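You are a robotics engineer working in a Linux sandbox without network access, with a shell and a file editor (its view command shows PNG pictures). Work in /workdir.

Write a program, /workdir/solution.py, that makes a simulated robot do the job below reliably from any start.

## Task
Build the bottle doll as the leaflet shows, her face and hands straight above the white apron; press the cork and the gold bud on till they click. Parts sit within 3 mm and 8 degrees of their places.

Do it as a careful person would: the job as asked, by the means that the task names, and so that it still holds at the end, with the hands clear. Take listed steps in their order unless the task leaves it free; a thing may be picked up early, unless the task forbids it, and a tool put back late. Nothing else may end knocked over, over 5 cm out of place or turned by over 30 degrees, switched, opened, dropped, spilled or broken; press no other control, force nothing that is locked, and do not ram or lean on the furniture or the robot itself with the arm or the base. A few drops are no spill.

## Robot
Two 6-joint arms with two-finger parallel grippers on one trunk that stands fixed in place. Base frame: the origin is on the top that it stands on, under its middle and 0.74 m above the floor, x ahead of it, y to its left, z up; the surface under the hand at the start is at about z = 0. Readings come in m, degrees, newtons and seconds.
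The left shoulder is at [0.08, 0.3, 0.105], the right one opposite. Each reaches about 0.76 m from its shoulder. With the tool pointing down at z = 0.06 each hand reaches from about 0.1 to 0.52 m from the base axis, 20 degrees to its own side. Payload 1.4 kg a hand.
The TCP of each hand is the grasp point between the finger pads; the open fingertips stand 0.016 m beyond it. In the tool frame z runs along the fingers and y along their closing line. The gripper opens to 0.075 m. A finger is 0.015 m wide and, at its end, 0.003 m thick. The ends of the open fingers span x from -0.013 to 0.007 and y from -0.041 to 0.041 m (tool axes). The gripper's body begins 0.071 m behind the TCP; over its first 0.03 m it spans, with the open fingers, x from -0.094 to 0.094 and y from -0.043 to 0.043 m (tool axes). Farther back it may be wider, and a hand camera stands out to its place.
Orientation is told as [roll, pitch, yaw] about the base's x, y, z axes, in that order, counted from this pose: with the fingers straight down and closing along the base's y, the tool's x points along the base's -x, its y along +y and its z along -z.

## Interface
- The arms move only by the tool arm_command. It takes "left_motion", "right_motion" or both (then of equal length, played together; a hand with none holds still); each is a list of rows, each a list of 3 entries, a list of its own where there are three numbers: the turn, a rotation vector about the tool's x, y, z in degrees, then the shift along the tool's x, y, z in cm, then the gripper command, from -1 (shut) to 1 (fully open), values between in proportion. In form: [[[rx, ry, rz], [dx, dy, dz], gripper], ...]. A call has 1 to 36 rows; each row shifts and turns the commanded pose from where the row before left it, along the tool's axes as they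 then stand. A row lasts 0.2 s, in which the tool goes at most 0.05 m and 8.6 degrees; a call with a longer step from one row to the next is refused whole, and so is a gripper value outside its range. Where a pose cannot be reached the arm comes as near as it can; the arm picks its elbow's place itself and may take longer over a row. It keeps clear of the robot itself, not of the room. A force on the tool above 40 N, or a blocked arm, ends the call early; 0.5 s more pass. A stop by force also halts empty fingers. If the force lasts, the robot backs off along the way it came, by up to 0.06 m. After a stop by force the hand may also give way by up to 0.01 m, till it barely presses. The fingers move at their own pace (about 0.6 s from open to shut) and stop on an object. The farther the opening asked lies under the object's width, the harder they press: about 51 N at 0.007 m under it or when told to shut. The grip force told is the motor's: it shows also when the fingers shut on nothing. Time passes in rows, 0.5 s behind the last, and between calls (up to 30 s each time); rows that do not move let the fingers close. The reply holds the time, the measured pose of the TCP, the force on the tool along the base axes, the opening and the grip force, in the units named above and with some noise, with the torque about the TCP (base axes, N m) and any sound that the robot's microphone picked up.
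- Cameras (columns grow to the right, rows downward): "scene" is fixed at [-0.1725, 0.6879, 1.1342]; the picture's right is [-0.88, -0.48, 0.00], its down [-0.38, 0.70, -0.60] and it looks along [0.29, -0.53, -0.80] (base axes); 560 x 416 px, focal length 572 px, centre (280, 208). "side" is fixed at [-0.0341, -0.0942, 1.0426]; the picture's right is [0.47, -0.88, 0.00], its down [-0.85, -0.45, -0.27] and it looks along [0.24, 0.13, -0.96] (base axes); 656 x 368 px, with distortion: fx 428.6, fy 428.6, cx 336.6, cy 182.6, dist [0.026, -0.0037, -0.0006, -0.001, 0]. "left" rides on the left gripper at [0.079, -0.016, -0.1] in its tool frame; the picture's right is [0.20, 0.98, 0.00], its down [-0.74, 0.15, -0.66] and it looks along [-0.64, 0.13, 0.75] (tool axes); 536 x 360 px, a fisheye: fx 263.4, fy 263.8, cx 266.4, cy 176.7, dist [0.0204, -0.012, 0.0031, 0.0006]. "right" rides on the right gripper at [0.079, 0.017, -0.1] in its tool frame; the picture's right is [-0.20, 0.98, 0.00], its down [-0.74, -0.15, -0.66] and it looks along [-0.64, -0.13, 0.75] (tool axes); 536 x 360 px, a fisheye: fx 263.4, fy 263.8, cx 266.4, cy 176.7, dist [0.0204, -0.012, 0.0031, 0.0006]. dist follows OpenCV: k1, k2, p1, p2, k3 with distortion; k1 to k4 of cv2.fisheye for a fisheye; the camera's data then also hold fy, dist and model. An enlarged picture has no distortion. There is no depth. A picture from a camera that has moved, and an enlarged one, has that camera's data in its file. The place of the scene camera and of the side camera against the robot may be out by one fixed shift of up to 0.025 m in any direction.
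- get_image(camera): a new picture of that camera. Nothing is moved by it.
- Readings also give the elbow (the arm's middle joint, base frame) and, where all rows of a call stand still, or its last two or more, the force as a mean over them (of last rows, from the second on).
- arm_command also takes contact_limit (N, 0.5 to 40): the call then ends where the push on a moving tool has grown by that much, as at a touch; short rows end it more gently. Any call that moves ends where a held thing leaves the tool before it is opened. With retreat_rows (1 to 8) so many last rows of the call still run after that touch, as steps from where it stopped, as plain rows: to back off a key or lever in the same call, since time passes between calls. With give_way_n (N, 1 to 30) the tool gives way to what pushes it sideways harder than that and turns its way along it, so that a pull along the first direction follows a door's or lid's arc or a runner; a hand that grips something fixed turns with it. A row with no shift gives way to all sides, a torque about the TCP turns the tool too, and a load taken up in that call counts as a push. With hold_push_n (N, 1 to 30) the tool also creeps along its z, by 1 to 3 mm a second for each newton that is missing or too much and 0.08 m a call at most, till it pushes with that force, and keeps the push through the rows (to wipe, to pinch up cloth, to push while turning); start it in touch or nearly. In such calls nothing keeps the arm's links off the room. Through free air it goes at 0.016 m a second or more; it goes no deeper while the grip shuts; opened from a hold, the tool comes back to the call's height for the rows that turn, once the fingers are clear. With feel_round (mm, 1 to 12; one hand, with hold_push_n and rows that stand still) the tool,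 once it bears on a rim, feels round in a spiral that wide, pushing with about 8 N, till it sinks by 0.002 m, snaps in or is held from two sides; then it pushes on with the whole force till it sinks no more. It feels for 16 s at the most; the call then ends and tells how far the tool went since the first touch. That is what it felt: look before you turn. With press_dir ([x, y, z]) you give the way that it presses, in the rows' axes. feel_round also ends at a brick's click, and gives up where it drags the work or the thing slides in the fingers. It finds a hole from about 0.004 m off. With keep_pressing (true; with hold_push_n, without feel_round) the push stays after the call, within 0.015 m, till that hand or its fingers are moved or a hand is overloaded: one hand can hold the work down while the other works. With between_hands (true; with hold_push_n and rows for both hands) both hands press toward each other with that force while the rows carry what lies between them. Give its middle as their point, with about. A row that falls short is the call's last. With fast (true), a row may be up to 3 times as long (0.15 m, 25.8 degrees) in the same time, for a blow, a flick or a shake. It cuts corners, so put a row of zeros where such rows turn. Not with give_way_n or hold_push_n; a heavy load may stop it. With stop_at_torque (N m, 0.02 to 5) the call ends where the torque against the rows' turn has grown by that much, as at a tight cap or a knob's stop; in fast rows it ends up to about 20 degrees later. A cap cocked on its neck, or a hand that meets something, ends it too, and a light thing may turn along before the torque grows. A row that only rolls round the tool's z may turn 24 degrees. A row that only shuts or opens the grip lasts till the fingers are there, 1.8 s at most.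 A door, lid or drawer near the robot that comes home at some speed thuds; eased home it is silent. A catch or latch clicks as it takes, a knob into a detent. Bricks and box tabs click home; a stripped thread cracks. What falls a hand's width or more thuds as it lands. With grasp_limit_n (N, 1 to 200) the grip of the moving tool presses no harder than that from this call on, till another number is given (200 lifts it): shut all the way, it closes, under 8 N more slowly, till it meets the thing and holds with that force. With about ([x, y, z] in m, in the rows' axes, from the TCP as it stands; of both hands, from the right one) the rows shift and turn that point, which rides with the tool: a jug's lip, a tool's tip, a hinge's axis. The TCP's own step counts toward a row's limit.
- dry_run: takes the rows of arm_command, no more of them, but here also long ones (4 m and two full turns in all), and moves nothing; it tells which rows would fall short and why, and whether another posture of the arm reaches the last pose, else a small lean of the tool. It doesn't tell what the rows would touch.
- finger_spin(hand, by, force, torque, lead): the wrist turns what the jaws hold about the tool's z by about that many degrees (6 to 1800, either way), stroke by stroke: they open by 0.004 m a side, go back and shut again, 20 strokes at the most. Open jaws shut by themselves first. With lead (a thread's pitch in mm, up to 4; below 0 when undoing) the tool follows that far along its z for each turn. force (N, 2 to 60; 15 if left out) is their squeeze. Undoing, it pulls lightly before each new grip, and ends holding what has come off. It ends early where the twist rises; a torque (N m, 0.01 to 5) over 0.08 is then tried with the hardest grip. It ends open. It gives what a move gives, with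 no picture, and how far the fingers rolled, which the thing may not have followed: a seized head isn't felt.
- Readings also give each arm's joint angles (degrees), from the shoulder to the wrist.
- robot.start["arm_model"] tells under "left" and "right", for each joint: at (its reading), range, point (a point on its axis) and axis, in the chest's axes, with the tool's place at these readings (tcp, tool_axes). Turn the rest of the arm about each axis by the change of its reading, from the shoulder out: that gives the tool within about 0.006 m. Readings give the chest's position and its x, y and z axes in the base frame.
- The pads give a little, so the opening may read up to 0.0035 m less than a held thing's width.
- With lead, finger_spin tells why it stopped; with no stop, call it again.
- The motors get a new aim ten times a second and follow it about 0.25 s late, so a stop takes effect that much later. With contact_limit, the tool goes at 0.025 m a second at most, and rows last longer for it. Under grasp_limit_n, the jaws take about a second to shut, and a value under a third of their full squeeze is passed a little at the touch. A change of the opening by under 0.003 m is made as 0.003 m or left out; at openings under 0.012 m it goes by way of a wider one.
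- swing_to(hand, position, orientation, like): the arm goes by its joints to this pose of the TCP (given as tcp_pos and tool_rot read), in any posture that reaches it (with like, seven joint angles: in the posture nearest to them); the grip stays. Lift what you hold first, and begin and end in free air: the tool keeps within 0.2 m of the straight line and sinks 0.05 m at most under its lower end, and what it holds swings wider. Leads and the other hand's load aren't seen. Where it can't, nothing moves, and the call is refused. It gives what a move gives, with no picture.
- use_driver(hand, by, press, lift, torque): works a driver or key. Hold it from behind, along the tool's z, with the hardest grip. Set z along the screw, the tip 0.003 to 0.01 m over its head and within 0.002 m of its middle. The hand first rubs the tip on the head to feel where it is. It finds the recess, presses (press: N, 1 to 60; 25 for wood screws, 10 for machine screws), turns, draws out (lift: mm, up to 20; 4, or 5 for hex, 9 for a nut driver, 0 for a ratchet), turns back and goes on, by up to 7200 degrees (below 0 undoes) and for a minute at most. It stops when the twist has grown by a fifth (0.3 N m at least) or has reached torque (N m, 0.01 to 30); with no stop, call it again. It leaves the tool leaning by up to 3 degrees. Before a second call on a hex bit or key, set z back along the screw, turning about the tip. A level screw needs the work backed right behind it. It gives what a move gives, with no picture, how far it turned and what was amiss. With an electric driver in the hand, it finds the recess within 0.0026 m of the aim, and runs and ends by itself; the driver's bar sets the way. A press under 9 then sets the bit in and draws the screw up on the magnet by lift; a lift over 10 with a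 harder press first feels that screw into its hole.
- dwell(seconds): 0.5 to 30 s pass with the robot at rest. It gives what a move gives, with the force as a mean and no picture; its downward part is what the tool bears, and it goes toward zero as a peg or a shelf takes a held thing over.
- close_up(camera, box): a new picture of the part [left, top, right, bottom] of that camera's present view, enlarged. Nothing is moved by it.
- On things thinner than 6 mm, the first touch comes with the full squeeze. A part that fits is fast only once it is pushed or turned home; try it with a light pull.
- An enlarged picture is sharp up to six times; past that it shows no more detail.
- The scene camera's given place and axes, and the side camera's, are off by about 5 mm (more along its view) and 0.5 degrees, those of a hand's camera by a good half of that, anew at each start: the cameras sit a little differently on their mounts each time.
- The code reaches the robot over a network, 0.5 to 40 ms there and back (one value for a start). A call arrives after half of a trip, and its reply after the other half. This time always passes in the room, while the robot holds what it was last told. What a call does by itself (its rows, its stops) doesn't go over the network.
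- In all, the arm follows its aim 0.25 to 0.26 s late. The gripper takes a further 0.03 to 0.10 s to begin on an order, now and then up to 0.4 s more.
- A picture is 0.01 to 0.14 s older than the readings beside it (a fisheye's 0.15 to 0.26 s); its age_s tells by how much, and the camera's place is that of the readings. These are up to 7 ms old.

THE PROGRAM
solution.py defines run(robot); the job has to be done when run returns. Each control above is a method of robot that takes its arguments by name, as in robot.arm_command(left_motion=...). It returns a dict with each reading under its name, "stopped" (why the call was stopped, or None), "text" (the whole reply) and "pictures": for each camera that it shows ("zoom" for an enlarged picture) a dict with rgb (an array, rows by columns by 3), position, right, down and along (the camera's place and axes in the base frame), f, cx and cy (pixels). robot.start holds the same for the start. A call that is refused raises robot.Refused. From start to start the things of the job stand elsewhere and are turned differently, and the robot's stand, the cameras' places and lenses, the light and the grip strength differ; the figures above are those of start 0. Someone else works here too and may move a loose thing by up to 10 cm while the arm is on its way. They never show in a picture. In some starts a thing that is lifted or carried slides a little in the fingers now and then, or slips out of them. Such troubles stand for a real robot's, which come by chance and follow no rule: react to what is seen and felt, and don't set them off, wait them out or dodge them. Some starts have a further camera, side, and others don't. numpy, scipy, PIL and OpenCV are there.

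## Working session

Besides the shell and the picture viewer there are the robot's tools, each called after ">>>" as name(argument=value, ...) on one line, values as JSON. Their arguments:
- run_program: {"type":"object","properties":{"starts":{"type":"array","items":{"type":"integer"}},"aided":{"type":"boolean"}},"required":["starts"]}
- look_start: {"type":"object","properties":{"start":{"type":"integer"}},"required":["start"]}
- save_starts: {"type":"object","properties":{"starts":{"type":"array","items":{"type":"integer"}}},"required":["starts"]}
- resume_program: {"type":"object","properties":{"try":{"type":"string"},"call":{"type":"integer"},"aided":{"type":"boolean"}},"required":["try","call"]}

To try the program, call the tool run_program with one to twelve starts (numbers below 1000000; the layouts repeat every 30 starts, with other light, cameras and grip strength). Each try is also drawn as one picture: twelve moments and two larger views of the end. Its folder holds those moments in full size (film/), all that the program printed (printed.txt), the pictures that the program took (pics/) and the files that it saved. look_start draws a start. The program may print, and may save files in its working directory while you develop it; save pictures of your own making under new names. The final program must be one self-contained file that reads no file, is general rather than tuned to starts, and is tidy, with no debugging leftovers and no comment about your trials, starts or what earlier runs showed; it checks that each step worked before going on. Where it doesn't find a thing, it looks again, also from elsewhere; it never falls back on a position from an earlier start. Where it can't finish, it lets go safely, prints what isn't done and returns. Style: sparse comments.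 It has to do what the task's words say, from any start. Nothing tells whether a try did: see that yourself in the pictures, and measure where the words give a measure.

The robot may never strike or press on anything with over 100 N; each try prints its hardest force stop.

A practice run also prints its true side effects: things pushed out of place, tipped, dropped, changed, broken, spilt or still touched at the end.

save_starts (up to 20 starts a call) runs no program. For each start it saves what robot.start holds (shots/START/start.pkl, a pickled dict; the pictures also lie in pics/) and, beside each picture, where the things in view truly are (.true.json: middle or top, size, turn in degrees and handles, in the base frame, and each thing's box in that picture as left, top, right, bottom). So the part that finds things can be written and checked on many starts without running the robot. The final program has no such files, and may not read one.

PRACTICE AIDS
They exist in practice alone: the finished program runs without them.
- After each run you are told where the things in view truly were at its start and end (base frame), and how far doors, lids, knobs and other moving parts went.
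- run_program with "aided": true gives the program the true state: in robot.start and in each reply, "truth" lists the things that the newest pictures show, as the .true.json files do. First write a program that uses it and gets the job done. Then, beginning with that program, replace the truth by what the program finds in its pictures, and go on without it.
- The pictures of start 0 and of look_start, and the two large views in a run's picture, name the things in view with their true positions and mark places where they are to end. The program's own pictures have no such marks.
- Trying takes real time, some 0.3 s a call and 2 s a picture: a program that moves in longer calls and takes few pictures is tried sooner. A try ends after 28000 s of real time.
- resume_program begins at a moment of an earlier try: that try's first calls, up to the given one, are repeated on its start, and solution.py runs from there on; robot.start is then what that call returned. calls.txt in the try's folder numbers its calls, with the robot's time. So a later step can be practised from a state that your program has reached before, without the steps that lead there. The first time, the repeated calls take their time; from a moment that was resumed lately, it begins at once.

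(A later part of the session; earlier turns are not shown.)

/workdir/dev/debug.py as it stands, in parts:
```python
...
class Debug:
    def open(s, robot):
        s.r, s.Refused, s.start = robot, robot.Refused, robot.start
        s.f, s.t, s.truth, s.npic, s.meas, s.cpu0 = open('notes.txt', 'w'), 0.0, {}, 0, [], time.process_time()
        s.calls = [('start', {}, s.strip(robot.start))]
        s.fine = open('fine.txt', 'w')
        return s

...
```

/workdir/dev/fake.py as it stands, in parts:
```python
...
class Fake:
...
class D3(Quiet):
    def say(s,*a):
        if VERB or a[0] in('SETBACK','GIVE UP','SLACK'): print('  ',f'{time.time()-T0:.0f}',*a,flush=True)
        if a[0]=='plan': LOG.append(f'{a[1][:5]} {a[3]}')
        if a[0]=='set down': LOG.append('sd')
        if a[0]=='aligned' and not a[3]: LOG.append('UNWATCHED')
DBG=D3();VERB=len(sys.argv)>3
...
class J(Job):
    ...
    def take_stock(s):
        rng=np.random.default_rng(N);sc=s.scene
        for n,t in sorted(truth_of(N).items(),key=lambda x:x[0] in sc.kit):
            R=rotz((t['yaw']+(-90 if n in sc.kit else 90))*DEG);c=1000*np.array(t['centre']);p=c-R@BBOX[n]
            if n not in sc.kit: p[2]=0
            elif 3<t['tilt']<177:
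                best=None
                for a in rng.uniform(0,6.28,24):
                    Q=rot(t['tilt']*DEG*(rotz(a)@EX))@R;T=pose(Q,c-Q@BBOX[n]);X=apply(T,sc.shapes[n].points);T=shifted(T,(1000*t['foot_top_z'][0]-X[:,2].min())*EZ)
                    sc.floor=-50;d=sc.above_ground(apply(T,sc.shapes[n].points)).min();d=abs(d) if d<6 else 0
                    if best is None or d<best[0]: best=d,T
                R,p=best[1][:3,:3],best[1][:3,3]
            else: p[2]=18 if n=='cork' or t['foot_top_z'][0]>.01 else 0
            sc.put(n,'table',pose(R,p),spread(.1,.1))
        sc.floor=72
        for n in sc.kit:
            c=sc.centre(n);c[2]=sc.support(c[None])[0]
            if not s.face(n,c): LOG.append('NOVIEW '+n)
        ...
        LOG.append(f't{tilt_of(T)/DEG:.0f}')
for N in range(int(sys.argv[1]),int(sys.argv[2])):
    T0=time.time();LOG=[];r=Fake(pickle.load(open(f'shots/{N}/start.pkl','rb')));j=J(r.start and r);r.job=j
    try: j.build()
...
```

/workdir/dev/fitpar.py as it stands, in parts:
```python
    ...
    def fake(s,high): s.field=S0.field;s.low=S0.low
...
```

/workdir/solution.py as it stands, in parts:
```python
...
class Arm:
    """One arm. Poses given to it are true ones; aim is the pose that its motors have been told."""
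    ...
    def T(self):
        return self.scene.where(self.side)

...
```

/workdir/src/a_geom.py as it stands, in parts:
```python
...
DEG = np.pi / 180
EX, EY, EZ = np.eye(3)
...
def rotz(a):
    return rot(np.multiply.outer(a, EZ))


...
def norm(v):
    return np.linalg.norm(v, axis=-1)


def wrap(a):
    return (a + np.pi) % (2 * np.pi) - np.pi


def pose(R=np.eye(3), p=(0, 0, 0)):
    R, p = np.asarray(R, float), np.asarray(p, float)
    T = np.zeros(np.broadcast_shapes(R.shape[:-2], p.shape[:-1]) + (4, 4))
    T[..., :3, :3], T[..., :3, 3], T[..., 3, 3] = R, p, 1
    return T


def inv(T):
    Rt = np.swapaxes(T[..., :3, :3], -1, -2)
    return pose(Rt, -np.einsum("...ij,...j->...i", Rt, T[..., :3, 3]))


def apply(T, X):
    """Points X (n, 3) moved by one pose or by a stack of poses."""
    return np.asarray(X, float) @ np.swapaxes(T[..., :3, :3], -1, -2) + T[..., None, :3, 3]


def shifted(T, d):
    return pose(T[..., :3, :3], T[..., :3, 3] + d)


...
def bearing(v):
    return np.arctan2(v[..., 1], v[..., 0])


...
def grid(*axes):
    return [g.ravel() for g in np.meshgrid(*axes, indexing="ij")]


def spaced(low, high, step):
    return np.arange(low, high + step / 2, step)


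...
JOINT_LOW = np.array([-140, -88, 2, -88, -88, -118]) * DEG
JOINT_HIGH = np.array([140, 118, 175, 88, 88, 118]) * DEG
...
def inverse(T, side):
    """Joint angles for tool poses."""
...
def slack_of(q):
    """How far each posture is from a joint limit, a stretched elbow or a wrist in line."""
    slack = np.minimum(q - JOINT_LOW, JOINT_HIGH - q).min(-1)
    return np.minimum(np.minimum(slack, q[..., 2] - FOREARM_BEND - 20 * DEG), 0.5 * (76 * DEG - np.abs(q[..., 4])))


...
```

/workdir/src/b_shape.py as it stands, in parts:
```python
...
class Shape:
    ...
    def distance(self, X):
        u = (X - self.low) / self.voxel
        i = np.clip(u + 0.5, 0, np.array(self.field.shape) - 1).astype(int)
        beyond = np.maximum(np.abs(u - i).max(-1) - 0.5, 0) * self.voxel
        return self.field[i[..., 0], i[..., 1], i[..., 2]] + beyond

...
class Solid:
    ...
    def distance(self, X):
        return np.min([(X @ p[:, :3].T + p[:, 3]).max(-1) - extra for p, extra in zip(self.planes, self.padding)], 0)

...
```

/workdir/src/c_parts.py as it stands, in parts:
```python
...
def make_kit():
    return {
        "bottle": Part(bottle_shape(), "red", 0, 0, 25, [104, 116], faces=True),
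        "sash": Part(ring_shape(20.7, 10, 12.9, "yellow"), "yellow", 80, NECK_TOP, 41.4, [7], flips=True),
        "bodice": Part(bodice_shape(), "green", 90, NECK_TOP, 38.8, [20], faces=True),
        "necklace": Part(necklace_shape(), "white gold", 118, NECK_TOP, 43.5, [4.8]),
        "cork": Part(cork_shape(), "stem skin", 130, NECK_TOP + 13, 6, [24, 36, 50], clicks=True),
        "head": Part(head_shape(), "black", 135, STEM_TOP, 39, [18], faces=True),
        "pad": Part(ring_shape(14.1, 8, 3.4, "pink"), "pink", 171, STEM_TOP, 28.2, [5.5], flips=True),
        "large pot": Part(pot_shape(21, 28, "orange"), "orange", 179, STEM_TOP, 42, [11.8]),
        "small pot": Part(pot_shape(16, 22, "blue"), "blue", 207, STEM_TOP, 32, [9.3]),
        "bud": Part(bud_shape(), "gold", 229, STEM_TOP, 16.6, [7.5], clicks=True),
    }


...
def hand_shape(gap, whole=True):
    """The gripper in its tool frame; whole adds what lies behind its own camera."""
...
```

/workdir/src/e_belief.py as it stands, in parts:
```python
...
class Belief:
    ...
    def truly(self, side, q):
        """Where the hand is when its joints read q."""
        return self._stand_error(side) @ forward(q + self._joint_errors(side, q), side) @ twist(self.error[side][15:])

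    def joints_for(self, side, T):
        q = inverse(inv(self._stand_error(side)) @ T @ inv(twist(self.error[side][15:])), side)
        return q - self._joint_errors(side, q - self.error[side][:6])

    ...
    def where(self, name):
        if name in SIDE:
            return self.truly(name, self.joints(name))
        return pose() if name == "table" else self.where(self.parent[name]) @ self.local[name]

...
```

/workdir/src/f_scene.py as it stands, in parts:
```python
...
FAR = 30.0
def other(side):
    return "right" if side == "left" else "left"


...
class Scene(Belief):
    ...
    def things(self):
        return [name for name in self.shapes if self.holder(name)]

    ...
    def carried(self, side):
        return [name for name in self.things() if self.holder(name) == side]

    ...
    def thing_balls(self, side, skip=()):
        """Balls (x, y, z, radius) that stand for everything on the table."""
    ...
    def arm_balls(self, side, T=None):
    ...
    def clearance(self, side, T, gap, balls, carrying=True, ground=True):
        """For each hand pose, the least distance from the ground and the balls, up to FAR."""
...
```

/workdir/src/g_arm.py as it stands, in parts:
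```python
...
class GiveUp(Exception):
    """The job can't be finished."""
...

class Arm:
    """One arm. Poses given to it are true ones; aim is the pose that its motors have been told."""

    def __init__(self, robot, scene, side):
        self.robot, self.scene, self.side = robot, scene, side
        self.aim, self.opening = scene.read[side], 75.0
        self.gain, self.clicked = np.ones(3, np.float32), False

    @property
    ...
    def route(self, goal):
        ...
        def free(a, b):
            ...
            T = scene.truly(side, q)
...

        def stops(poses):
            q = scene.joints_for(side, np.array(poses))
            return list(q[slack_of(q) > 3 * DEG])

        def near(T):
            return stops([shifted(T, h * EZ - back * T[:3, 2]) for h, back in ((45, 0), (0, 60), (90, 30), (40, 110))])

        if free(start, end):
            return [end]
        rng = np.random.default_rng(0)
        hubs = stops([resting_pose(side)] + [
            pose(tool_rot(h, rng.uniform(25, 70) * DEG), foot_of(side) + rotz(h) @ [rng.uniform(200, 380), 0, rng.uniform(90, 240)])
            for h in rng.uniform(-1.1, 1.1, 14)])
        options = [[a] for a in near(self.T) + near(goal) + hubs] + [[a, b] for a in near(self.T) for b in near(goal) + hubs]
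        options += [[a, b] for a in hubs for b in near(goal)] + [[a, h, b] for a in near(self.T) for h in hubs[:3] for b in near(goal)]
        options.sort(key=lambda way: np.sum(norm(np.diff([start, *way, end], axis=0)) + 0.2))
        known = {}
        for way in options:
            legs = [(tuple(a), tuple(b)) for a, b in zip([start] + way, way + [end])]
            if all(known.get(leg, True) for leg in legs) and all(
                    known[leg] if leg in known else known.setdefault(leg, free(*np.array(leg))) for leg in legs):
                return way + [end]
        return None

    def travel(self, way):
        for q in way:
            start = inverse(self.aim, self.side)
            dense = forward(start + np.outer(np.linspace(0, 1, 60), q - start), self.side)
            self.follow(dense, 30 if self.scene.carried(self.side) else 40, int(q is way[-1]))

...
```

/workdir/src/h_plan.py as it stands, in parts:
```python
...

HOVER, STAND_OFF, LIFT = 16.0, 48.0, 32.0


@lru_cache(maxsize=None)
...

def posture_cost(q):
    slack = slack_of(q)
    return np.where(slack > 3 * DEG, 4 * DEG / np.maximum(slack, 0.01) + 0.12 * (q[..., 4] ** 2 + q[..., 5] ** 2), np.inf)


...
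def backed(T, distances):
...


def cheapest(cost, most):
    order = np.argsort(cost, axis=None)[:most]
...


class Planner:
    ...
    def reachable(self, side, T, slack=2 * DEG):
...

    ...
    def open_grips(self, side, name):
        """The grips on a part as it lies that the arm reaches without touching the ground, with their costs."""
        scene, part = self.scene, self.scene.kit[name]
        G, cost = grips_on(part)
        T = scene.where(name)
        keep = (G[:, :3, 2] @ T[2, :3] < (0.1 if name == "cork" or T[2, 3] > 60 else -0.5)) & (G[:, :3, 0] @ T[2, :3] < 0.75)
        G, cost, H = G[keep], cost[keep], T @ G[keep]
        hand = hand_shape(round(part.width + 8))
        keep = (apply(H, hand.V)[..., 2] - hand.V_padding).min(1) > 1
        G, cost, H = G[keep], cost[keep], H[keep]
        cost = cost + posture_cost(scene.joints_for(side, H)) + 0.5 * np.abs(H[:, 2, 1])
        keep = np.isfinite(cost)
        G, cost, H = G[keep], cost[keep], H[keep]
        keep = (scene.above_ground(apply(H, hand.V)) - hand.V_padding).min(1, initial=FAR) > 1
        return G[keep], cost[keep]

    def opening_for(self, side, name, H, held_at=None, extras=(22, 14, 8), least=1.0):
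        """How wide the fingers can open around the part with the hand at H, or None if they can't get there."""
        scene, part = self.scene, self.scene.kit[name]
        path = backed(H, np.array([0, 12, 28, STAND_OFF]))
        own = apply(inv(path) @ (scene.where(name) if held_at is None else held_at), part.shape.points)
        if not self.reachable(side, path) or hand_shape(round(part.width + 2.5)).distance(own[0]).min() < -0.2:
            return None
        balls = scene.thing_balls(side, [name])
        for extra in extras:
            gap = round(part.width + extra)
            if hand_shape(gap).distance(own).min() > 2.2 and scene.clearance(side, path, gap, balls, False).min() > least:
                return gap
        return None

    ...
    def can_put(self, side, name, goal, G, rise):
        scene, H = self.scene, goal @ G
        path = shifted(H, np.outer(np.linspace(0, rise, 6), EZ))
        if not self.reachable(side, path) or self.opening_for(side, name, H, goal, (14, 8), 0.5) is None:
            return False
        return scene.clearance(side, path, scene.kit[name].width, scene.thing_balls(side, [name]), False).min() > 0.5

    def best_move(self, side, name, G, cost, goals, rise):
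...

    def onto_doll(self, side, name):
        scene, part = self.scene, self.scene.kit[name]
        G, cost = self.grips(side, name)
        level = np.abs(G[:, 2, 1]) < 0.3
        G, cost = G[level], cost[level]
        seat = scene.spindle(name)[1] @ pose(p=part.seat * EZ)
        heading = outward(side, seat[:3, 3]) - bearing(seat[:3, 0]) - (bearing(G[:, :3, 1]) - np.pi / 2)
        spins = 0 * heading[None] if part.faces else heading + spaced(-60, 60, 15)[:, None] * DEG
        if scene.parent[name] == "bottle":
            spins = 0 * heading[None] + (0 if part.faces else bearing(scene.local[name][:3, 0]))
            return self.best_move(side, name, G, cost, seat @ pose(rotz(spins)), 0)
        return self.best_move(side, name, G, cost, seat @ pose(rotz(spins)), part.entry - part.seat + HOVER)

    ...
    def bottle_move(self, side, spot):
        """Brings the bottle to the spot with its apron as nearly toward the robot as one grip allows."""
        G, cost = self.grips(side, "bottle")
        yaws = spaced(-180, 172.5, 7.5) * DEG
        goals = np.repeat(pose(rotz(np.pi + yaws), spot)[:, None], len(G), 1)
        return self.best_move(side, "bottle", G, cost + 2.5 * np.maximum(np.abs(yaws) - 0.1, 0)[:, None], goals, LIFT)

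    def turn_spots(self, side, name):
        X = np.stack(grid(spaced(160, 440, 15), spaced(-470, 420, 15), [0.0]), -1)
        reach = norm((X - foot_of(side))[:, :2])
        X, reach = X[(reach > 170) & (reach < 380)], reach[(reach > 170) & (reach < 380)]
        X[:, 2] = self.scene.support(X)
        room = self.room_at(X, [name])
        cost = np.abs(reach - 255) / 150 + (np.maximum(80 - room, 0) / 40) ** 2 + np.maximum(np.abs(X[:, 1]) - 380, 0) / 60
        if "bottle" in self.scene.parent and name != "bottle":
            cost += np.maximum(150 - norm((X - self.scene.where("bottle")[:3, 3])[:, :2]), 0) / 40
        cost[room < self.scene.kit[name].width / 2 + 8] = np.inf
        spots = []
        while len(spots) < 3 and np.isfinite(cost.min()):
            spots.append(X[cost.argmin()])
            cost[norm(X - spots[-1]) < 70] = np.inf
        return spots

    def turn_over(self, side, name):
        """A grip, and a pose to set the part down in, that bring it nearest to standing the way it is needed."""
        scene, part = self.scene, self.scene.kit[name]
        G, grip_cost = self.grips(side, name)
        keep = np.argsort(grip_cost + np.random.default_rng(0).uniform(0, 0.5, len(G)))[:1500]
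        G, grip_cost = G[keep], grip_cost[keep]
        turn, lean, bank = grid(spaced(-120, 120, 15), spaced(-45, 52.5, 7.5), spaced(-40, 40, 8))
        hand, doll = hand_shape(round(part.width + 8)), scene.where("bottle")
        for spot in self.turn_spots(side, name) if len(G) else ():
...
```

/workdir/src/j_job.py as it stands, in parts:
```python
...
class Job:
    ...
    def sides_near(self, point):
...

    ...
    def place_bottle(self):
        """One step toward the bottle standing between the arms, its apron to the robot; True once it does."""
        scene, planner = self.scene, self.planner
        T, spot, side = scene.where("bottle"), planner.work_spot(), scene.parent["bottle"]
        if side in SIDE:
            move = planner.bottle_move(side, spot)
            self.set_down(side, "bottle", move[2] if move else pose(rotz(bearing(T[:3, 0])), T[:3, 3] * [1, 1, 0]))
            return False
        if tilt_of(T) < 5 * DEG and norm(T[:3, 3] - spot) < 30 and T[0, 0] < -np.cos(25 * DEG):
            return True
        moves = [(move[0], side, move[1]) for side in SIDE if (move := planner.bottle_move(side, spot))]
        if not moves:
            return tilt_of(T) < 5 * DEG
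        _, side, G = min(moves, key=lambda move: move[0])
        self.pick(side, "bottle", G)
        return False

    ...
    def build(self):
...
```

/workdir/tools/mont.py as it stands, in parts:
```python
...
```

```bash
cd /workdir && python3 - <<'E'
p='src/h_plan.py';s=open(p).read()
s=s.replace('''def posture_cost(q):''','''def own_room(part, G, gap):
    """For each grip, how far the hand keeps off the part itself with the fingers that far apart."""
    X = apply(inv(G), part.shape.points)
    i, j = np.nonzero((np.abs(X[..., 1]) > gap / 2 - 3) | (X[..., 2] < -50))
    room = np.full(len(G), 3.0)
    np.minimum.at(room, i, hand_shape(round(gap)).distance(X[i, j]))
    return room


def posture_cost(q):''')
s=s.replace('''min(1, initial=FAR) > 1
        return G[keep], cost[keep]
''','''min(1, initial=FAR) > 1
        G, cost = G[keep], cost[keep]
        keep = (own_room(part, G, part.width + 2.5) > -0.2) & np.any([own_room(part, G, part.width + e) > 2 for e in (8, 22)], 0)
        return G[keep], cost[keep]
''')
s=s.replace('''        own = apply(inv(path) @ (scene.where(name) if held_at is None else held_at), part.shape.points)
        if not self.reachable(side, path) or hand_shape(round(part.width + 2.5)).distance(own[0]).min() < -0.2:
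            return None
''','''        G = inv(scene.where(name) if held_at is None else held_at) @ path[:1]
        if not self.reachable(side, path):
            return None
''')
s=s.replace('''if hand_shape(gap).distance(own).min() > 2.2 and scene''','''if own_room(part, G, gap)[0] > 1 + least and scene''')
open(p,'w').write(s)
p='src/c_parts.py';s=open(p).read()
s=s.replace('38.8, [20], faces','38.8, [20, 22.5], faces')
open(p,'w').write(s)
p='dev/fake.py';s=open(p).read()
s=s.replace("""        if a[0]=='set down': LOG.append('sd')""","""        if a[0]=='set down': LOG.append('sd')
        if len(LOG)>26 or LOG[-8:].count('sd')>2: raise GiveUp('loop')""")
s=s.replace("""for N in range(int(sys.argv[1]),int(sys.argv[2])):""","""for N in (range(int(sys.argv[1]),int(sys.argv[2])) if sys.argv[1]!='-' else eval(sys.argv[2]+',')):""")
open(p,'w').write(s)
E
cat > dev/fk.sh <<'E'
#!/bin/bash
cd /workdir; export OMP_NUM_THREADS=1 OPENBLAS_NUM_THREADS=1
timeout 570 python3 dev/fake.py - $1 > /tmp/f0.txt 2>&1 &
timeout 570 python3 dev/fake.py - $2 > /tmp/f1.txt 2>&1; wait; cat /tmp/f0.txt /tmp/f1.txt | cut -c1-300 | uniq -f2 | head -70
E
chmod +x dev/fk.sh; dev/fk.sh 0,1,3,4,8 6,9,21,22,25
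```

```text
0 27s 294s 178 [310.   0.] t0, sd, sash 1.09, bodic 0.99, neckl 1.43, cork 0.62, head None, t0, sd, head None, t0, sd, head None, t0, sd, FAIL loop
   14 SETBACK the head can't be gripped
1 14s 205s 130 [300.  40.] t0, sd, sash 1.03, bodic 0.93, neckl 1.43, cork 0.62, head None, head None, FAIL head
   32 SETBACK the right arm finds no free way
3 155s 245s 157 [310.  -0.] t0, sd, sash 1.12, bodic 0.92, neckl 1.43, cork 0.62, head None, FAIL the head won't go on
   21 SETBACK the small pot can't be gripped
4 21s 333s 213 [310.3  -0.3] t0, sd, sash 1.04, bodic 0.87, neckl 1.43, cork 0.62, head 0.77, pad 1.56, large 0.74, small None, small None, FAIL small pot
   14 SETBACK the head can't be gripped
8 14s 204s 129 [310.3  -0.3] t0, sd, sash 1.04, bodic 0.89, neckl 1.43, cork 0.62, head None, head None, FAIL head
   8 SETBACK there is no place for the bodice
6 12s 139s 85 [310.   0.] t0, sd, sash 1.08, bodic 0.88, FAIL the bodice won't go on
9 29s 475s 287 [300.4 -69.7] t0, sd, sash 1.08, bodic 0.87, neckl 1.43, cork 0.62, head 0.83, pad 1.51, large None, t0, sd, large 0.91, small 1.11, bud 1.15
   21 SETBACK the large pot can't be gripped
21 21s 315s 192 [300.  60.] t0, sd, sash 1.03, bodic 0.96, neckl 1.43, cork 0.62, head 1.69, pad 1.53, large None, large None, FAIL large pot
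22 28s 439s 277 [300.3  20.3] t0, sd, sash 1.06, bodic 0.92, neckl 1.43, cork 0.62, head None, t0, sd, head 0.99, pad 1.53, large 0.88, small 0.94, bud 1.16
   15 SETBACK the head can't be gripped
25 15s 212s 131 [310.   0.] t0, sd, sash 1.04, bodic 0.86, neckl 1.43, cork 0.62, head None, head None, FAIL head
```

```bash
cd /workdir && cat > /tmp/dbg1.py <<'E'
import sys
A=sys.argv[1:];sys.argv=['x','0','0']
exec(open('/workdir/dev/fake.py').read())
from collections import Counter
def upto(n,name,k=0):
    global N,T0,LOG
    N=n;T0=time.time();LOG=[];r=Fake(pickle.load(open(f'shots/{N}/start.pkl','rb')));j=J(r);r.job=j
    op=j.place;c=[0]
    def pl(nm):
        if nm==name:
            if c[0]==k: raise KeyboardInterrupt
            c[0]+=1
        return op(nm)
    j.place=pl
    try: j.build()
    except KeyboardInterrupt: pass
    return j
def why(P,side,name,H,at,extras,least):
    sc=P.scene;part=sc.kit[name];path=backed(H,np.array([0,12,28,STAND_OFF]))
    if not P.reachable(side,path):
        q=sc.joints_for(side,path);s=slack_of(q);i=s.argmin();return 'reach%d'%i+str(np.minimum(q[i]-JOINT_LOW,JOINT_HIGH-q[i]).argmin()+1)
    G=inv(at)@path[:1];o=''
    for e in extras:
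        g=round(part.width+e)
        if own_room(part,G,g)[0]<=1+least: o+='o'
        elif sc.clearance(side,path,g,sc.thing_balls(side,[name]),False).min()<=least:
            who=[t for t in sc.things() if t!=name and sc.clearance(side,path,g,sc.thing_balls(side,[x for x in sc.things() if x!=t]),False,False).min()<=least]
            o+='c'+','.join(w[:7] for w in who)
        else: return 'ok'
    return o
def stats(j,side,name,fn,most=150):
    P=j.planner;sc=j.scene;ob=P.best_move
    def bm(side,name,G,cost,goals,rise):
        H=goals@G;c2=cost+np.maximum(*(posture_cost(sc.joints_for(side,shifted(H,h*EZ))) for h in (0,rise)))
        print(fn,side,'grips',len(G),'finite',np.isfinite(cost+0*c2[:1].clip(0,1)).sum(),np.isfinite(c2).sum(),'grips with goal',np.isfinite(c2).any(0).sum())
        ks=cheapest(c2,100000);C=Counter()
        for k in ks[::1+len(ks)//most]:
            ch,i=divmod(k,len(G));T=sc.where(name)
            C[why(P,side,name,T@G[i],T,(22,14,8),1),P.reachable(side,shifted(T@G[i],LIFT*EZ)),why(P,side,name,H[ch,i],goals[ch,i],(14,8),.5),bool(P.can_put(side,name,goals[ch,i],G[i],rise))]+=1
        for k,v in C.most_common(6): print('   ',k,v)
    P.best_move=bm;getattr(P,fn)(side,name);P.best_move=ob
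if A:
  for a in A:
    n,name,k=a.split(':');name=name.replace('_',' ');j=upto(int(n),name,int(k));sc=j.scene;T=sc.where(name)
    print('==',n,name,sc.parent[name],T[:3,3],'axis',T[:3,2],'front',bearing(T[:3,0])/DEG,'doll',bearing(sc.where('bottle')[:3,0])/DEG)
    side=j.sides_near(T[:3,3])[0]
    stats(j,side,name,'onto_doll');print(j.planner.turn_spots(side,name));stats(j,side,name,'turn_over',40)
E
export OMP_NUM_THREADS=1; python3 /tmp/dbg1.py 0:head:2 1:head:0 8:head:0 > /tmp/o0 2>&1 & python3 /tmp/dbg1.py 4:small_pot:0 21:large_pot:0 6:bodice:1 > /tmp/o1 2>&1; wait; cat /tmp/o0 /tmp/o1
```

```text
== 0 head table [160. -65.   0.] axis [0. 0. 1.] front -143.05131955206318 doll 179.99995973499392
onto_doll right grips 686 finite 686 46 grips with goal 46
    ('cbottle,sash,bodice,necklac,cork,pad,large p,small p,bud,left bo,right b,leafletcbottle,sash,bodice,necklac,cork,pad,large p,small p,bud,left bo,right b,leafletcbottle,sash,bodice,necklac,cork,pad,large p,small p,bud,left bo,right b,leaflet', np.True_, 'ok', True) 20
    ('cbottle,sash,bodice,necklac,cork,pad,large p,small p,bud,left bo,right b,leafletcbottle,sash,bodice,necklac,cork,pad,large p,small p,bud,left bo,right b,leafletcbottle,sash,bodice,necklac,cork,pad,large p,small p,bud,left bo,right b,leaflet', np.True_, 'cbottle,sash,bodice,necklac,cork,pad,large p,small p,bud,left bo,right b,leafletcbottle,sash,bodice,necklac,cork,pad,large p,small p,bud,left bo,right b,leaflet', False) 19
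    ('cbottle,sash,bodice,necklac,cork,pad,large p,small p,bud,left bo,right b,leafletcbottle,sash,bodice,necklac,cork,pad,large p,small p,bud,left bo,right b,leafleto', np.True_, 'ok', True) 3
    ('cbottle,sash,bodice,necklac,cork,pad,large p,small p,bud,left bo,right b,leafletcbottle,sash,bodice,necklac,cork,pad,large p,small p,bud,left bo,right b,leafletcbottle,sash,bodice,necklac,cork,pad,large p,small p,bud,left bo,right b,leaflet', np.True_, 'ccorkccork', False) 2
    ('cbottle,sash,bodice,necklac,cork,pad,large p,small p,bud,left bo,right b,leafletcbottle,sash,bodice,necklac,cork,pad,large p,small p,bud,left bo,right b,leafleto', np.True_, 'ccorkccork', False) 1
    ('ok', np.True_, 'ccorkccork', False) 1
[array([160., -65.,   0.]), array([160.,  10.,   0.]), array([ 280., -425.,    0.])]
turn_over right grips 1109 finite 4436 4282 grips with goal 1106
    ('cbottle,sash,bodice,necklac,cork,pad,large p,small p,bud,left bo,right b,leafletcbottle,sash,bodice,necklac,cork,pad,large p,small p,bud,left bo,right b,leafletcbottle,sash,bodice,necklac,cork,pad,large p,small p,bud,left bo,right b,leaflet', np.True_, 'cbottle,sash,bodice,necklac,cork,pad,large p,small p,bud,left bo,right b,leafletcbottle,sash,bodice,necklac,cork,pad,large p,small p,bud,left bo,right b,leaflet', False) 24
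    ('ok', np.True_, 'cbottle,sash,bodice,necklac,cork,pad,large p,small p,bud,left bo,right b,leafletcbottle,sash,bodice,necklac,cork,pad,large p,small p,bud,left bo,right b,leaflet', False) 5
    ('ok', np.True_, 'ok', True) 4
    ('cbottle,sash,bodice,necklac,cork,pad,large p,small p,bud,left bo,right b,leafletcbottle,sash,bodice,necklac,cork,pad,large p,small p,bud,left bo,right b,leafleto', np.True_, 'cbottle,sash,bodice,necklac,cork,pad,large p,small p,bud,left bo,right b,leafleto', False) 2
    ('cbottle,sash,bodice,necklac,corkcbottle,sash,bodice,necklac,corkcbottle,sash,bodice,necklac,cork', np.True_, 'cbodicecbodice', False) 1
    ('reach34', np.True_, 'cbottle,bodicecbodice', False) 1
turn_over right grips 1109 finite 4436 4165 grips with goal 1109
    ('cbottle,sash,bodice,necklac,cork,pad,large p,small p,bud,left bo,right b,leafletcbottle,sash,bodice,necklac,cork,pad,large p,small p,bud,left bo,right b,leafletcbottle,sash,bodice,necklac,cork,pad,large p,small p,bud,left bo,right b,leaflet', np.True_, 'cbottle,sash,bodice,necklac,cork,pad,large p,small p,bud,left bo,right b,leafletcbottle,sash,bodice,necklac,cork,pad,large p,small p,bud,left bo,right b,leaflet', False) 26
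    ('ok', np.True_, 'cbottle,sash,bodice,necklac,cork,pad,large p,small p,bud,left bo,right b,leafletcbottle,sash,bodice,necklac,cork,pad,large p,small p,bud,left bo,right b,leaflet', False) 6
    ('reach34', np.True_, 'reach34', False) 2
    ('cbodicecbodicecbodice', np.True_, 'cbottle,sash,bodice,necklac,cork,pad,large p,small p,bud,left bo,right b,leafletcbottle,sash,bodice,necklac,cork,pad,large p,small p,bud,left bo,right b,leaflet', False) 1
    ('cbottle,sash,bodice,necklac,cork,pad,large p,small p,bud,left bo,right b,leafletoo', np.True_, 'oo', False) 1
    ('cbodice,necklaccbodice,necklaccbodice,necklac', np.True_, 'cbottle,sash,bodice,necklac,cork,pad,large p,small p,bud,left bo,right b,leafletcbottle,sash,bodice,necklac,cork,pad,large p,small p,bud,left bo,right b,leaflet', False) 1
turn_over right grips 1109 finite 4436 4292 grips with goal 1109
    ('cbottle,sash,bodice,necklac,cork,pad,large p,small p,bud,left bo,right b,leafletcbottle,sash,bodice,necklac,cork,pad,large p,small p,bud,left bo,right b,leafletcbottle,sash,bodice,necklac,cork,pad,large p,small p,bud,left bo,right b,leaflet', np.True_, 'ok', True) 19
    ('ok', np.True_, 'ok', True) 8
    ('reach34', np.True_, 'ok', True) 4
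    ('ok', np.True_, 'cbottle,sash,bodice,necklac,cork,pad,large p,small p,bud,left bo,right b,leafletcbottle,sash,bodice,necklac,cork,pad,large p,small p,bud,left bo,right b,leaflet', False) 1
    ('cbottle,sash,bodice,necklac,cork,pad,large p,small p,bud,left bo,right b,leafletcbottle,sash,bodice,necklac,cork,pad,large p,small p,bud,left bo,right b,leafletcbottle,sash,bodice,necklac,cork,pad,large p,small p,bud,left bo,right b,leaflet', np.True_, 'csmall p,right bcsmall p,right b', False) 1
    ('cbottle,sash,bodice,necklac,corkcbottle,sash,bodice,necklac,corkcbottle,sash,bodice,necklac,cork', np.True_, 'ok', True) 1
== 1 head table [287.3 -71.1 -11.5] axis [-0.   0.6  0.8] front 59.60070553184782 doll -179.99995889664072
onto_doll right grips 0 finite 0 0 grips with goal 0
[array([160., -65.,   0.]), array([235., -95.,   0.]), array([160.,  10.,   0.])]
== 8 head table [ 219.1 -121.8   15.5] axis [ 0.6  0.3 -0.8] front -111.76788956962238 doll 179.93735500985835
onto_doll right grips 0 finite 0 0 grips with goal 0
[array([160., -65.,   0.]), array([160.,  10.,   0.]), array([ 160., -140.,    0.])]
== 4 small pot table [ 369.6 -450.5   -1.1] axis [-0.2 -0.2  0.9] front -55.48441634655218 doll 179.9404791428737
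onto_doll right grips 6 finite 6 1 grips with goal 1
    ('cright bcright bcright b', np.True_, 'ok', True) 1
[array([160., -65.,   0.]), array([ 280., -170.,    0.]), array([ 220., -125.,    0.])]
turn_over right grips 6 finite 24 24 grips with goal 6
    ('cright bcright bcright b', np.True_, 'ok', True) 13
    ('cright bcright bcright b', np.True_, 'cbottle,sash,bodice,necklac,cork,head,pad,large p,bud,left bo,right b,leafletcbottle,sash,bodice,necklac,cork,head,pad,large p,bud,left bo,right b,leaflet', False) 10
    ('cright bcright bcright b', np.True_, 'cbodicecbodice', False) 1
turn_over right grips 6 finite 24 24 grips with goal 6
    ('cright bcright bcright b', np.True_, 'ok', True) 17
    ('cright bcright bcright b', np.True_, 'cbodice,cork,head,pad,large pcbodice,cork,head,pad,large p', False) 2
    ('cright bcright bcright b', np.True_, 'cbodicecbodice', False) 1
    ('cright bcright bcright b', np.True_, 'cbottle,bodice,large pcbottle,bodice,large p', False) 1
    ('cright bcright bcright b', np.True_, 'cright bcright b', False) 1
    ('cright bcright bcright b', np.True_, 'cbottle,sash,bodice,necklac,cork,head,pad,large pcbottle,sash,bodice,necklac,cork,head,pad,large p', False) 1
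turn_over right grips 6 finite 24 24 grips with goal 6
    ('cright bcright bcright b', np.True_, 'ok', True) 14
    ('cright bcright bcright b', np.True_, 'cbottle,sash,bodice,necklac,cork,head,pad,large p,bud,left bo,right b,leafletcbottle,sash,bodice,necklac,cork,head,pad,large p,bud,left bo,right b,leaflet', False) 6
    ('cright bcright bcright b', np.True_, 'cbodice,necklac,cork,large pcbodice,necklac,cork,large p', False) 2
    ('cright bcright bcright b', np.True_, 'cbottle,sash,bodice,necklaccbottle,sash,bodice,necklac', False) 1
    ('cright bcright bcright b', np.True_, 'cbottle,sash,bodice,necklac,cork,large pcbottle,sash,bodice,necklac,cork,large p', False) 1
== 21 large pot table [ 303.4 -259.1   -0. ] axis [ 0.5 -0.2  0.9] front 127.40749181431097 doll -179.99999247728155
onto_doll right grips 7 finite 7 54 grips with goal 7
    ('cright bcright bcright b', np.True_, 'ok', True) 37
    ('cright bcright bcright b', np.True_, 'cbottle,sash,bodice,necklac,cork,head,pad,small p,bud,left bo,right b,leafletcbottle,sash,bodice,necklac,cork,head,pad,small p,bud,left bo,right b,leaflet', False) 17
[array([ 310., -350.,    0.]), array([ 370., -305.,    0.]), array([160.,  -5.,   0.])]
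turn_over right grips 7 finite 28 28 grips with goal 7
    ('cright bcright bcright b', np.True_, 'cbottle,sash,bodice,necklac,cork,head,pad,small p,bud,left bo,right b,leafletcbottle,sash,bodice,necklac,cork,head,pad,small p,bud,left bo,right b,leaflet', False) 23
    ('cright bcright bcright b', np.True_, 'ok', True) 5
turn_over right grips 7 finite 28 28 grips with goal 7
    ('cright bcright bcright b', np.True_, 'cright bcright b', False) 14
    ('cright bcright bcright b', np.True_, 'ok', True) 14
turn_over right grips 7 finite 28 28 grips with goal 7
    ('cright bcright bcright b', np.True_, 'cbottle,sash,bodice,necklac,cork,head,pad,small p,bud,left bo,right b,leafletcbottle,sash,bodice,necklac,cork,head,pad,small p,bud,left bo,right b,leaflet', False) 14
    ('cright bcright bcright b', np.True_, 'ok', True) 7
    ('cright bcright bcright b', np.True_, 'cright bcright b', False) 7
== 6 bodice left [308.1 156.3  50. ] axis [ 0. -0.  1.] front -149.0705182321528 doll -179.99994605684185
onto_doll left grips 1 finite 1 1 grips with goal 1
    ('ok', np.True_, 'oo', False) 1
[array([160.,  70.,   0.]), array([310., 370.,   0.]), array([295., 205.,  18.])]
turn_over left grips 1 finite 4 4 grips with goal 1
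    ('ok', np.True_, 'oo', False) 4
turn_over left grips 1 finite 4 4 grips with goal 1
    ('ok', np.True_, 'oo', False) 4
turn_over left grips 1 finite 4 4 grips with goal 1
    ('ok', np.True_, 'oo', False) 4
```

```bash
cd /workdir && python3 - <<'E'
p='src/h_plan.py';s=open(p).read()
s=s.replace('''HOVER, STAND_OFF, LIFT = 16.0, 48.0, 32.0
''','''HOVER, STAND_OFF, LIFT = 16.0, 48.0, 32.0
FRONT = -140 * DEG
''')
s=s.replace('''(np.abs(X[..., 1]) > gap / 2 - 3) | (X[..., 2] < -50))
    room = np.full(len(G), 3.0)''','''(np.abs(X[..., 1]) > gap / 2 - 4) | (X[..., 2] < -50))
    room = np.full(len(G), 4.0)''')
s=s.replace('''        keep = (own_room(part, G, part.width + 2.5) > -0.2) & np.any([own_room(part, G, part.width + e) > 2 for e in (8, 22)], 0)
        return G[keep], cost[keep]
''','''        room = np.max([own_room(part, G, part.width + extra) for extra in (8, 22)], 0)
        keep = (own_room(part, G, part.width + 2.5) > -0.2) & (room > 2)
        return G[keep], (cost + 0.2 * (4 - room))[keep]
''')
s=s.replace('''        if not self.reachable(side, path) or self.opening_for(side, name, H, goal, (14, 8), 0.5) is None:
            return False
        return scene.clearance(side, path, scene.kit[name].width, scene.thing_balls(side, [name]), False).min() > 0.5
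''','''        least = -3 if scene.parent[name] == side else 0.5
        if not self.reachable(side, path) or self.opening_for(side, name, H, goal, (14, 8), least) is None:
            return False
        return scene.clearance(side, path, scene.kit[name].width, scene.thing_balls(side, [name]), False).min() > least
''')
s=s.replace("with its apron as nearly toward the robot as one grip allows","with its apron as nearly toward the right arm as one grip allows")
s=s.replace("pose(rotz(np.pi + yaws), spot)","pose(rotz(FRONT + yaws), spot)")
s=s.replace("X = np.stack(grid(spaced(160, 440, 15), spaced(-470, 420, 15), [0.0]), -1)","X = np.stack(grid(spaced(190, 440, 10), spaced(-470, 420, 10), [0.0]), -1)")
s=s.replace("""cost = np.abs(reach - 255) / 150 + (np.maximum(80 - room, 0) / 40) ** 2 + np.maximum(np.abs(X[:, 1]) - 380, 0) / 60""","""cost = np.abs(reach - 280) / 150 + (np.maximum(80 - room, 0) / 40) ** 2 + np.maximum(np.abs(X[:, 1]) - 380, 0) / 60""")
s=s.replace("(reach > 170) & (reach < 380)], reach[(reach > 170) & (reach < 380)]","(reach > 200) & (reach < 400)], reach[(reach > 200) & (reach < 400)]")
open(p,'w').write(s)
p='src/j_job.py';s=open(p).read()
s=s.replace("T[0, 0] < -np.cos(25 * DEG)","abs(wrap(bearing(T[:3, 0]) - FRONT)) < 20 * DEG").replace("its apron to the robot;","its apron to the right one;")
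open(p,'w').write(s)
p='dev/fake.py';s=open(p).read()
s=s.replace("T=shifted(T,(1000*t['foot_top_z'][0]-X[:,2].min())*EZ)","T=shifted(T,(18*(c[2]>30)-X[:,2].min())*EZ)").replace("rng.uniform(0,6.28,24)","rng.uniform(0,6.28,72)").replace("d=abs(d) if d<6 else 0","d=abs(d)")
open(p,'w').write(s)
E
sed -i "s/o+='c'+','.join(w\[:7\] for w in who)/o+='c'+(','.join(w[:7] for w in who) if len(who)<7 else 'SELF')/" /tmp/dbg1.py; dev/fk.sh 0,1,3,4,8,7 6,9,21,22,25,27
```

```text
0 43s 434s 267 [310.   0.] t0, sd, sash 1.1, bodic 1.23, neckl 1.43, cork 0.62, head 1.19, pad 1.54, large 0.82, small None, small 1.18, bud 1.23
1 64s 489s 299 [300.4  39.7] t0, sd, sash 1.05, bodic 1.17, neckl 1.43, cork 0.62, head None, t7, sd, head None, t0, sd, head 0.91, pad 1.69, large 0.77, small 1.93, bud 1.29
3 27s 452s 280 [310.  -0.] t0, sd, t0, sd, sash 1.13, bodic 1.12, neckl 1.43, cork 0.62, head 1.06, pad 1.94, large 0.92, small 1.41, bud 1.28
4 28s 422s 262 [310.  -0.] t0, sd, sash 1.04, bodic 1.11, neckl 1.43, cork 0.62, head 0.85, pad 1.56, large 0.74, small 1.53, bud 1.11
8 35s 445s 277 [310.3  -0.3] t0, sd, sash 1.04, bodic 1.11, neckl 1.43, cork 0.62, head None, t63, sd, head 0.64, pad 1.56, large 0.74, small 1.4, bud 1.11
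7 30s 430s 263 [310.3   0.3] NOVIEW pad, t0, sd, sash 1.04, bodic 1.22, neckl 1.43, cork 0.62, head 1.41, pad 1.06, large 1.86, small 0.93, bud 1.2
6 22s 285s 175 [310.   0.] t0, sd, sash 1.08, bodic 1.09, neckl 1.43, cork 0.62, head None, t37, sd, head None, t4, sd, head None, t0, sd, FAIL loop
9 26s 435s 272 [300.5 -69.7] t0, sd, sash 1.08, bodic 1.15, neckl 1.43, cork 0.62, head 0.91, pad 1.51, large 1.37, small 1.14, bud 1.15
21 28s 426s 268 [300.  60.] t0, sd, sash 1.05, bodic 1.18, neckl 1.43, cork 0.62, head 1.05, pad 1.53, large 1.4, small 0.98, bud 1.21
22 27s 455s 285 [300.  20.] t0, sd, sash 1.08, bodic 1.17, neckl 1.43, cork 0.62, head None, t0, sd, head 0.74, pad 1.53, large 0.88, small 0.94, bud 1.16
   5 SETBACK the left arm finds no free way
25 66s 36s 18 [351.  26.] FAIL the bottle won't go on
27 28s 452s 280 [300. -30.] t0, sd, sash 1.05, bodic 1.09, neckl 1.42, cork 0.62, head 1.63, pad 1.77, large None, t60, sd, large 0.63, small 0.94, bud 1.08
```

```bash
cd /workdir && cat > /tmp/dbg2.py <<'E'
import sys
A2=sys.argv[1:];sys.argv=['x']
exec(open('/tmp/dbg1.py').read())
orr=Arm.route
def route(s,goal):
    w=orr(s,goal)
    if w is None:
        sc=s.scene;side=s.side;balls=np.vstack([sc.thing_balls(side),sc.arm_balls(other(side))])
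        a,b=inverse(s.aim,side),sc.joints_for(side,goal)
        print('NOWAY',side,sc.floor,'from',s.T[:3,3],a/DEG,'to',goal[:3,3],goal[:3,2],b/DEG,'gap',sc.gap[side],sc.carried(side))
        print(sc.clearance(side,np.array([s.T,goal]),sc.gap[side],balls),sc.clearance(side,sc.truly(side,a+np.outer(np.linspace(0,1,14),b-a)),sc.gap[side],balls))
        for h,back in ((45, 0), (0, 60), (90, 30), (40, 110)):
            T=shifted(goal,h*EZ-back*goal[:3,2]);q=sc.joints_for(side,T);print(h,back,slack_of(q)/DEG,sc.clearance(side,sc.truly(side,b+np.outer(np.linspace(0,1,8),q-b)),sc.gap[side],balls))
        cnt[0]+=1
        if cnt[0]>1: raise KeyboardInterrupt
    return w
Arm.route=route
for n in A2:
    cnt=[0];upto(int(n),'sash')
E
export OMP_NUM_THREADS=1; python3 /tmp/dbg2.py 25 > /tmp/o0 2>&1 & python3 /tmp/dbg1.py 0:small_pot:0 > /tmp/o1 2>&1; wait; cat /tmp/o0 /tmp/o1 | cut -c1-250 | head -50
```

```text
NOWAY left 0.0 from [356.8 232.6 208.5] [  0.6  -2.9  91.8  70.2 -16.1 -34.1] to [322.9  16.9 149.3] [ 0.5  0.2 -0.9] [-53.   19.2  76.4  73.8  27.6 -68.7] gap 47.0 []
[30.  16.3] [30.  30.  30.  30.  30.  30.  30.  30.  30.  21.9 11.1 10.3  6.7 16.3]
45 0 2.65464789951981 [16.3 16.7 21.6 27.2 30.  30.  30.  30. ]
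0 60 -1.2745345653506164 [16.3 19.  27.7 24.4 15.8 14.5 14.3 14.1]
90 30 -29.312890099402445 [16.3 28.7 30.  30.  30.  30.  24.7 16.8]
40 110 -34.41086549919547 [ 16.3  27.6  30.   19.   10.2  10.2  -0.6 -14. ]
NOWAY left 0.0 from [356.8 232.6 208.5] [  0.6  -2.9  91.8  70.2 -16.1 -34.1] to [322.9  16.9 149.3] [ 0.5  0.2 -0.9] [-53.   19.2  76.4  73.8  27.6 -68.7] gap 47.0 []
[30.  16.3] [30.  30.  30.  30.  30.  30.  30.  30.  30.  21.9 11.1 10.3  6.7 16.3]
45 0 2.65464789951981 [16.3 16.7 21.6 27.2 30.  30.  30.  30. ]
0 60 -1.2745345653506164 [16.3 19.  27.7 24.4 15.8 14.5 14.3 14.1]
90 30 -29.312890099402445 [16.3 28.7 30.  30.  30.  30.  24.7 16.8]
40 110 -34.41086549919547 [ 16.3  27.6  30.   19.   10.2  10.2  -0.6 -14. ]
== 0 small pot table [ 165. -306.   18.] axis [0. 0. 1.] front -50.00000000000001 doll -140.00002219013862
onto_doll right grips 1310 finite 1310 494 grips with goal 118
    ('reach34', np.True_, 'ok', True) 39
    ('cSELFcSELFcSELF', np.True_, 'ok', True) 28
    ('reach36', np.True_, 'ok', True) 24
    ('reach36', np.False_, 'ok', True) 12
    ('reach34', np.True_, 'cSELFcSELF', False) 10
    ('reach36', np.True_, 'cSELFcSELF', False) 5
[array([190., -70.,   0.]), array([ 310., -420.,    0.]), array([ 440., -380.,    0.])]
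turn_over right grips 1310 finite 5240 5240 grips with goal 1310
    ('cSELFcSELFcSELF', np.True_, 'ok', True) 16
    ('cSELFcSELFcSELF', np.True_, 'cSELFcSELF', False) 8
    ('cSELFcSELFcSELF', np.True_, 'cright bcright b', False) 3
    ('cSELFcSELFcSELF', np.True_, 'cbodice,necklac,headcbodice,necklac,head', False) 2
    ('reach34', np.True_, 'cSELFcSELF', False) 2
    ('cSELFcSELFcSELF', np.True_, 'cbottle,sash,bodice,necklac,headcbottle,sash,bodice,necklac,head', False) 1
turn_over right grips 1310 finite 5240 5240 grips with goal 1310
    ('cSELFcSELFcSELF', np.True_, 'ok', True) 26
    ('cSELFcSELFcSELF', np.True_, 'cright bcright b', False) 4
    ('reach34', np.True_, 'ok', True) 3
    ('cSELFcSELFcSELF', np.True_, 'cc', False) 2
    ('ok', np.True_, 'cc', False) 1
    ('reach34', np.True_, 'cc', False) 1
turn_over right grips 1310 finite 5240 5240 grips with goal 1310
    ('cSELFcSELFcSELF', np.True_, 'ok', True) 32
    ('cSELFcSELFcSELF', np.True_, 'cright bcright b', False) 5
    ('reach34', np.True_, 'ok', True) 1
    ('reach36', np.True_, 'ok', True) 1
    ('reach34', np.False_, 'ok', True) 1
```

```bash
cd /workdir && python3 - <<'E'
p='src/g_arm.py';s=open(p).read()
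a=s.index("        def stops(poses):");b=s.index("    def travel(self, way):")
s=s[:a]+'''        if free(start, end):
            return [end]
        rng, trees = np.random.default_rng(0), ([[start]], [[end]])
        for k in range(120):
            tree, facing = trees[k % 2], trees[1 - k % 2]
            path = tree[-1 if rng.random() < 0.5 else rng.integers(len(tree))]
            q = path[-1] + rng.normal(0, 14 * DEG, (60, 6)) * rng.uniform(0.2, 1.2, (60, 1))
            q = q[slack_of(q) > 4 * DEG]
            T = scene.truly(side, q)
            merit = scene.clearance(side, T, scene.gap[side], balls) + 0.12 * np.minimum(T[:, 2, 3], 300)
            merit -= 14 * norm(q - facing[0][0]) + 10 * norm(q - path[-1])
            step = next((q[i] for i in np.argsort(-merit)[:3] if free(path[-1], q[i])), None)
            if step is not None:
                tree.append(path + [step])
                rest = min(facing, key=lambda branch: norm(branch[-1] - step) + 0.2 * norm(branch[-1] - branch[0]))
                for rest in (facing[0], rest):
                    if free(step, rest[-1]):
                        return shortened((tree[-1] + rest[::-1])[::-1 if k % 2 else 1], free)
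        return None

'''+s[b:]
s=s.replace('''class Arm:''','''def shortened(way, free):
    """The stops after the first that are left when every stop that can be skipped is skipped."""
    if len(way) == 1:
        return []
    last = next(i for i in range(len(way) - 1, 0, -1) if i == 1 or free(way[0], way[i]))
    return [way[last]] + shortened(way[last:], free)


class Arm:''')
s=s.replace('''                rest = min(facing, key=lambda branch: norm(branch[-1] - step) + 0.2 * norm(branch[-1] - branch[0]))
                for rest in (facing[0], rest):
''','''                for rest in (facing[0], facing[-1], min(facing, key=lambda branch: norm(branch[-1] - step))):
''')
open(p,'w').write(s)
E
python3 tools/mont.py /tmp/a.png 2 1.0 shots/0/pics/*scene.png shots/0/pics/*side.png
```

```text
(no output)
```

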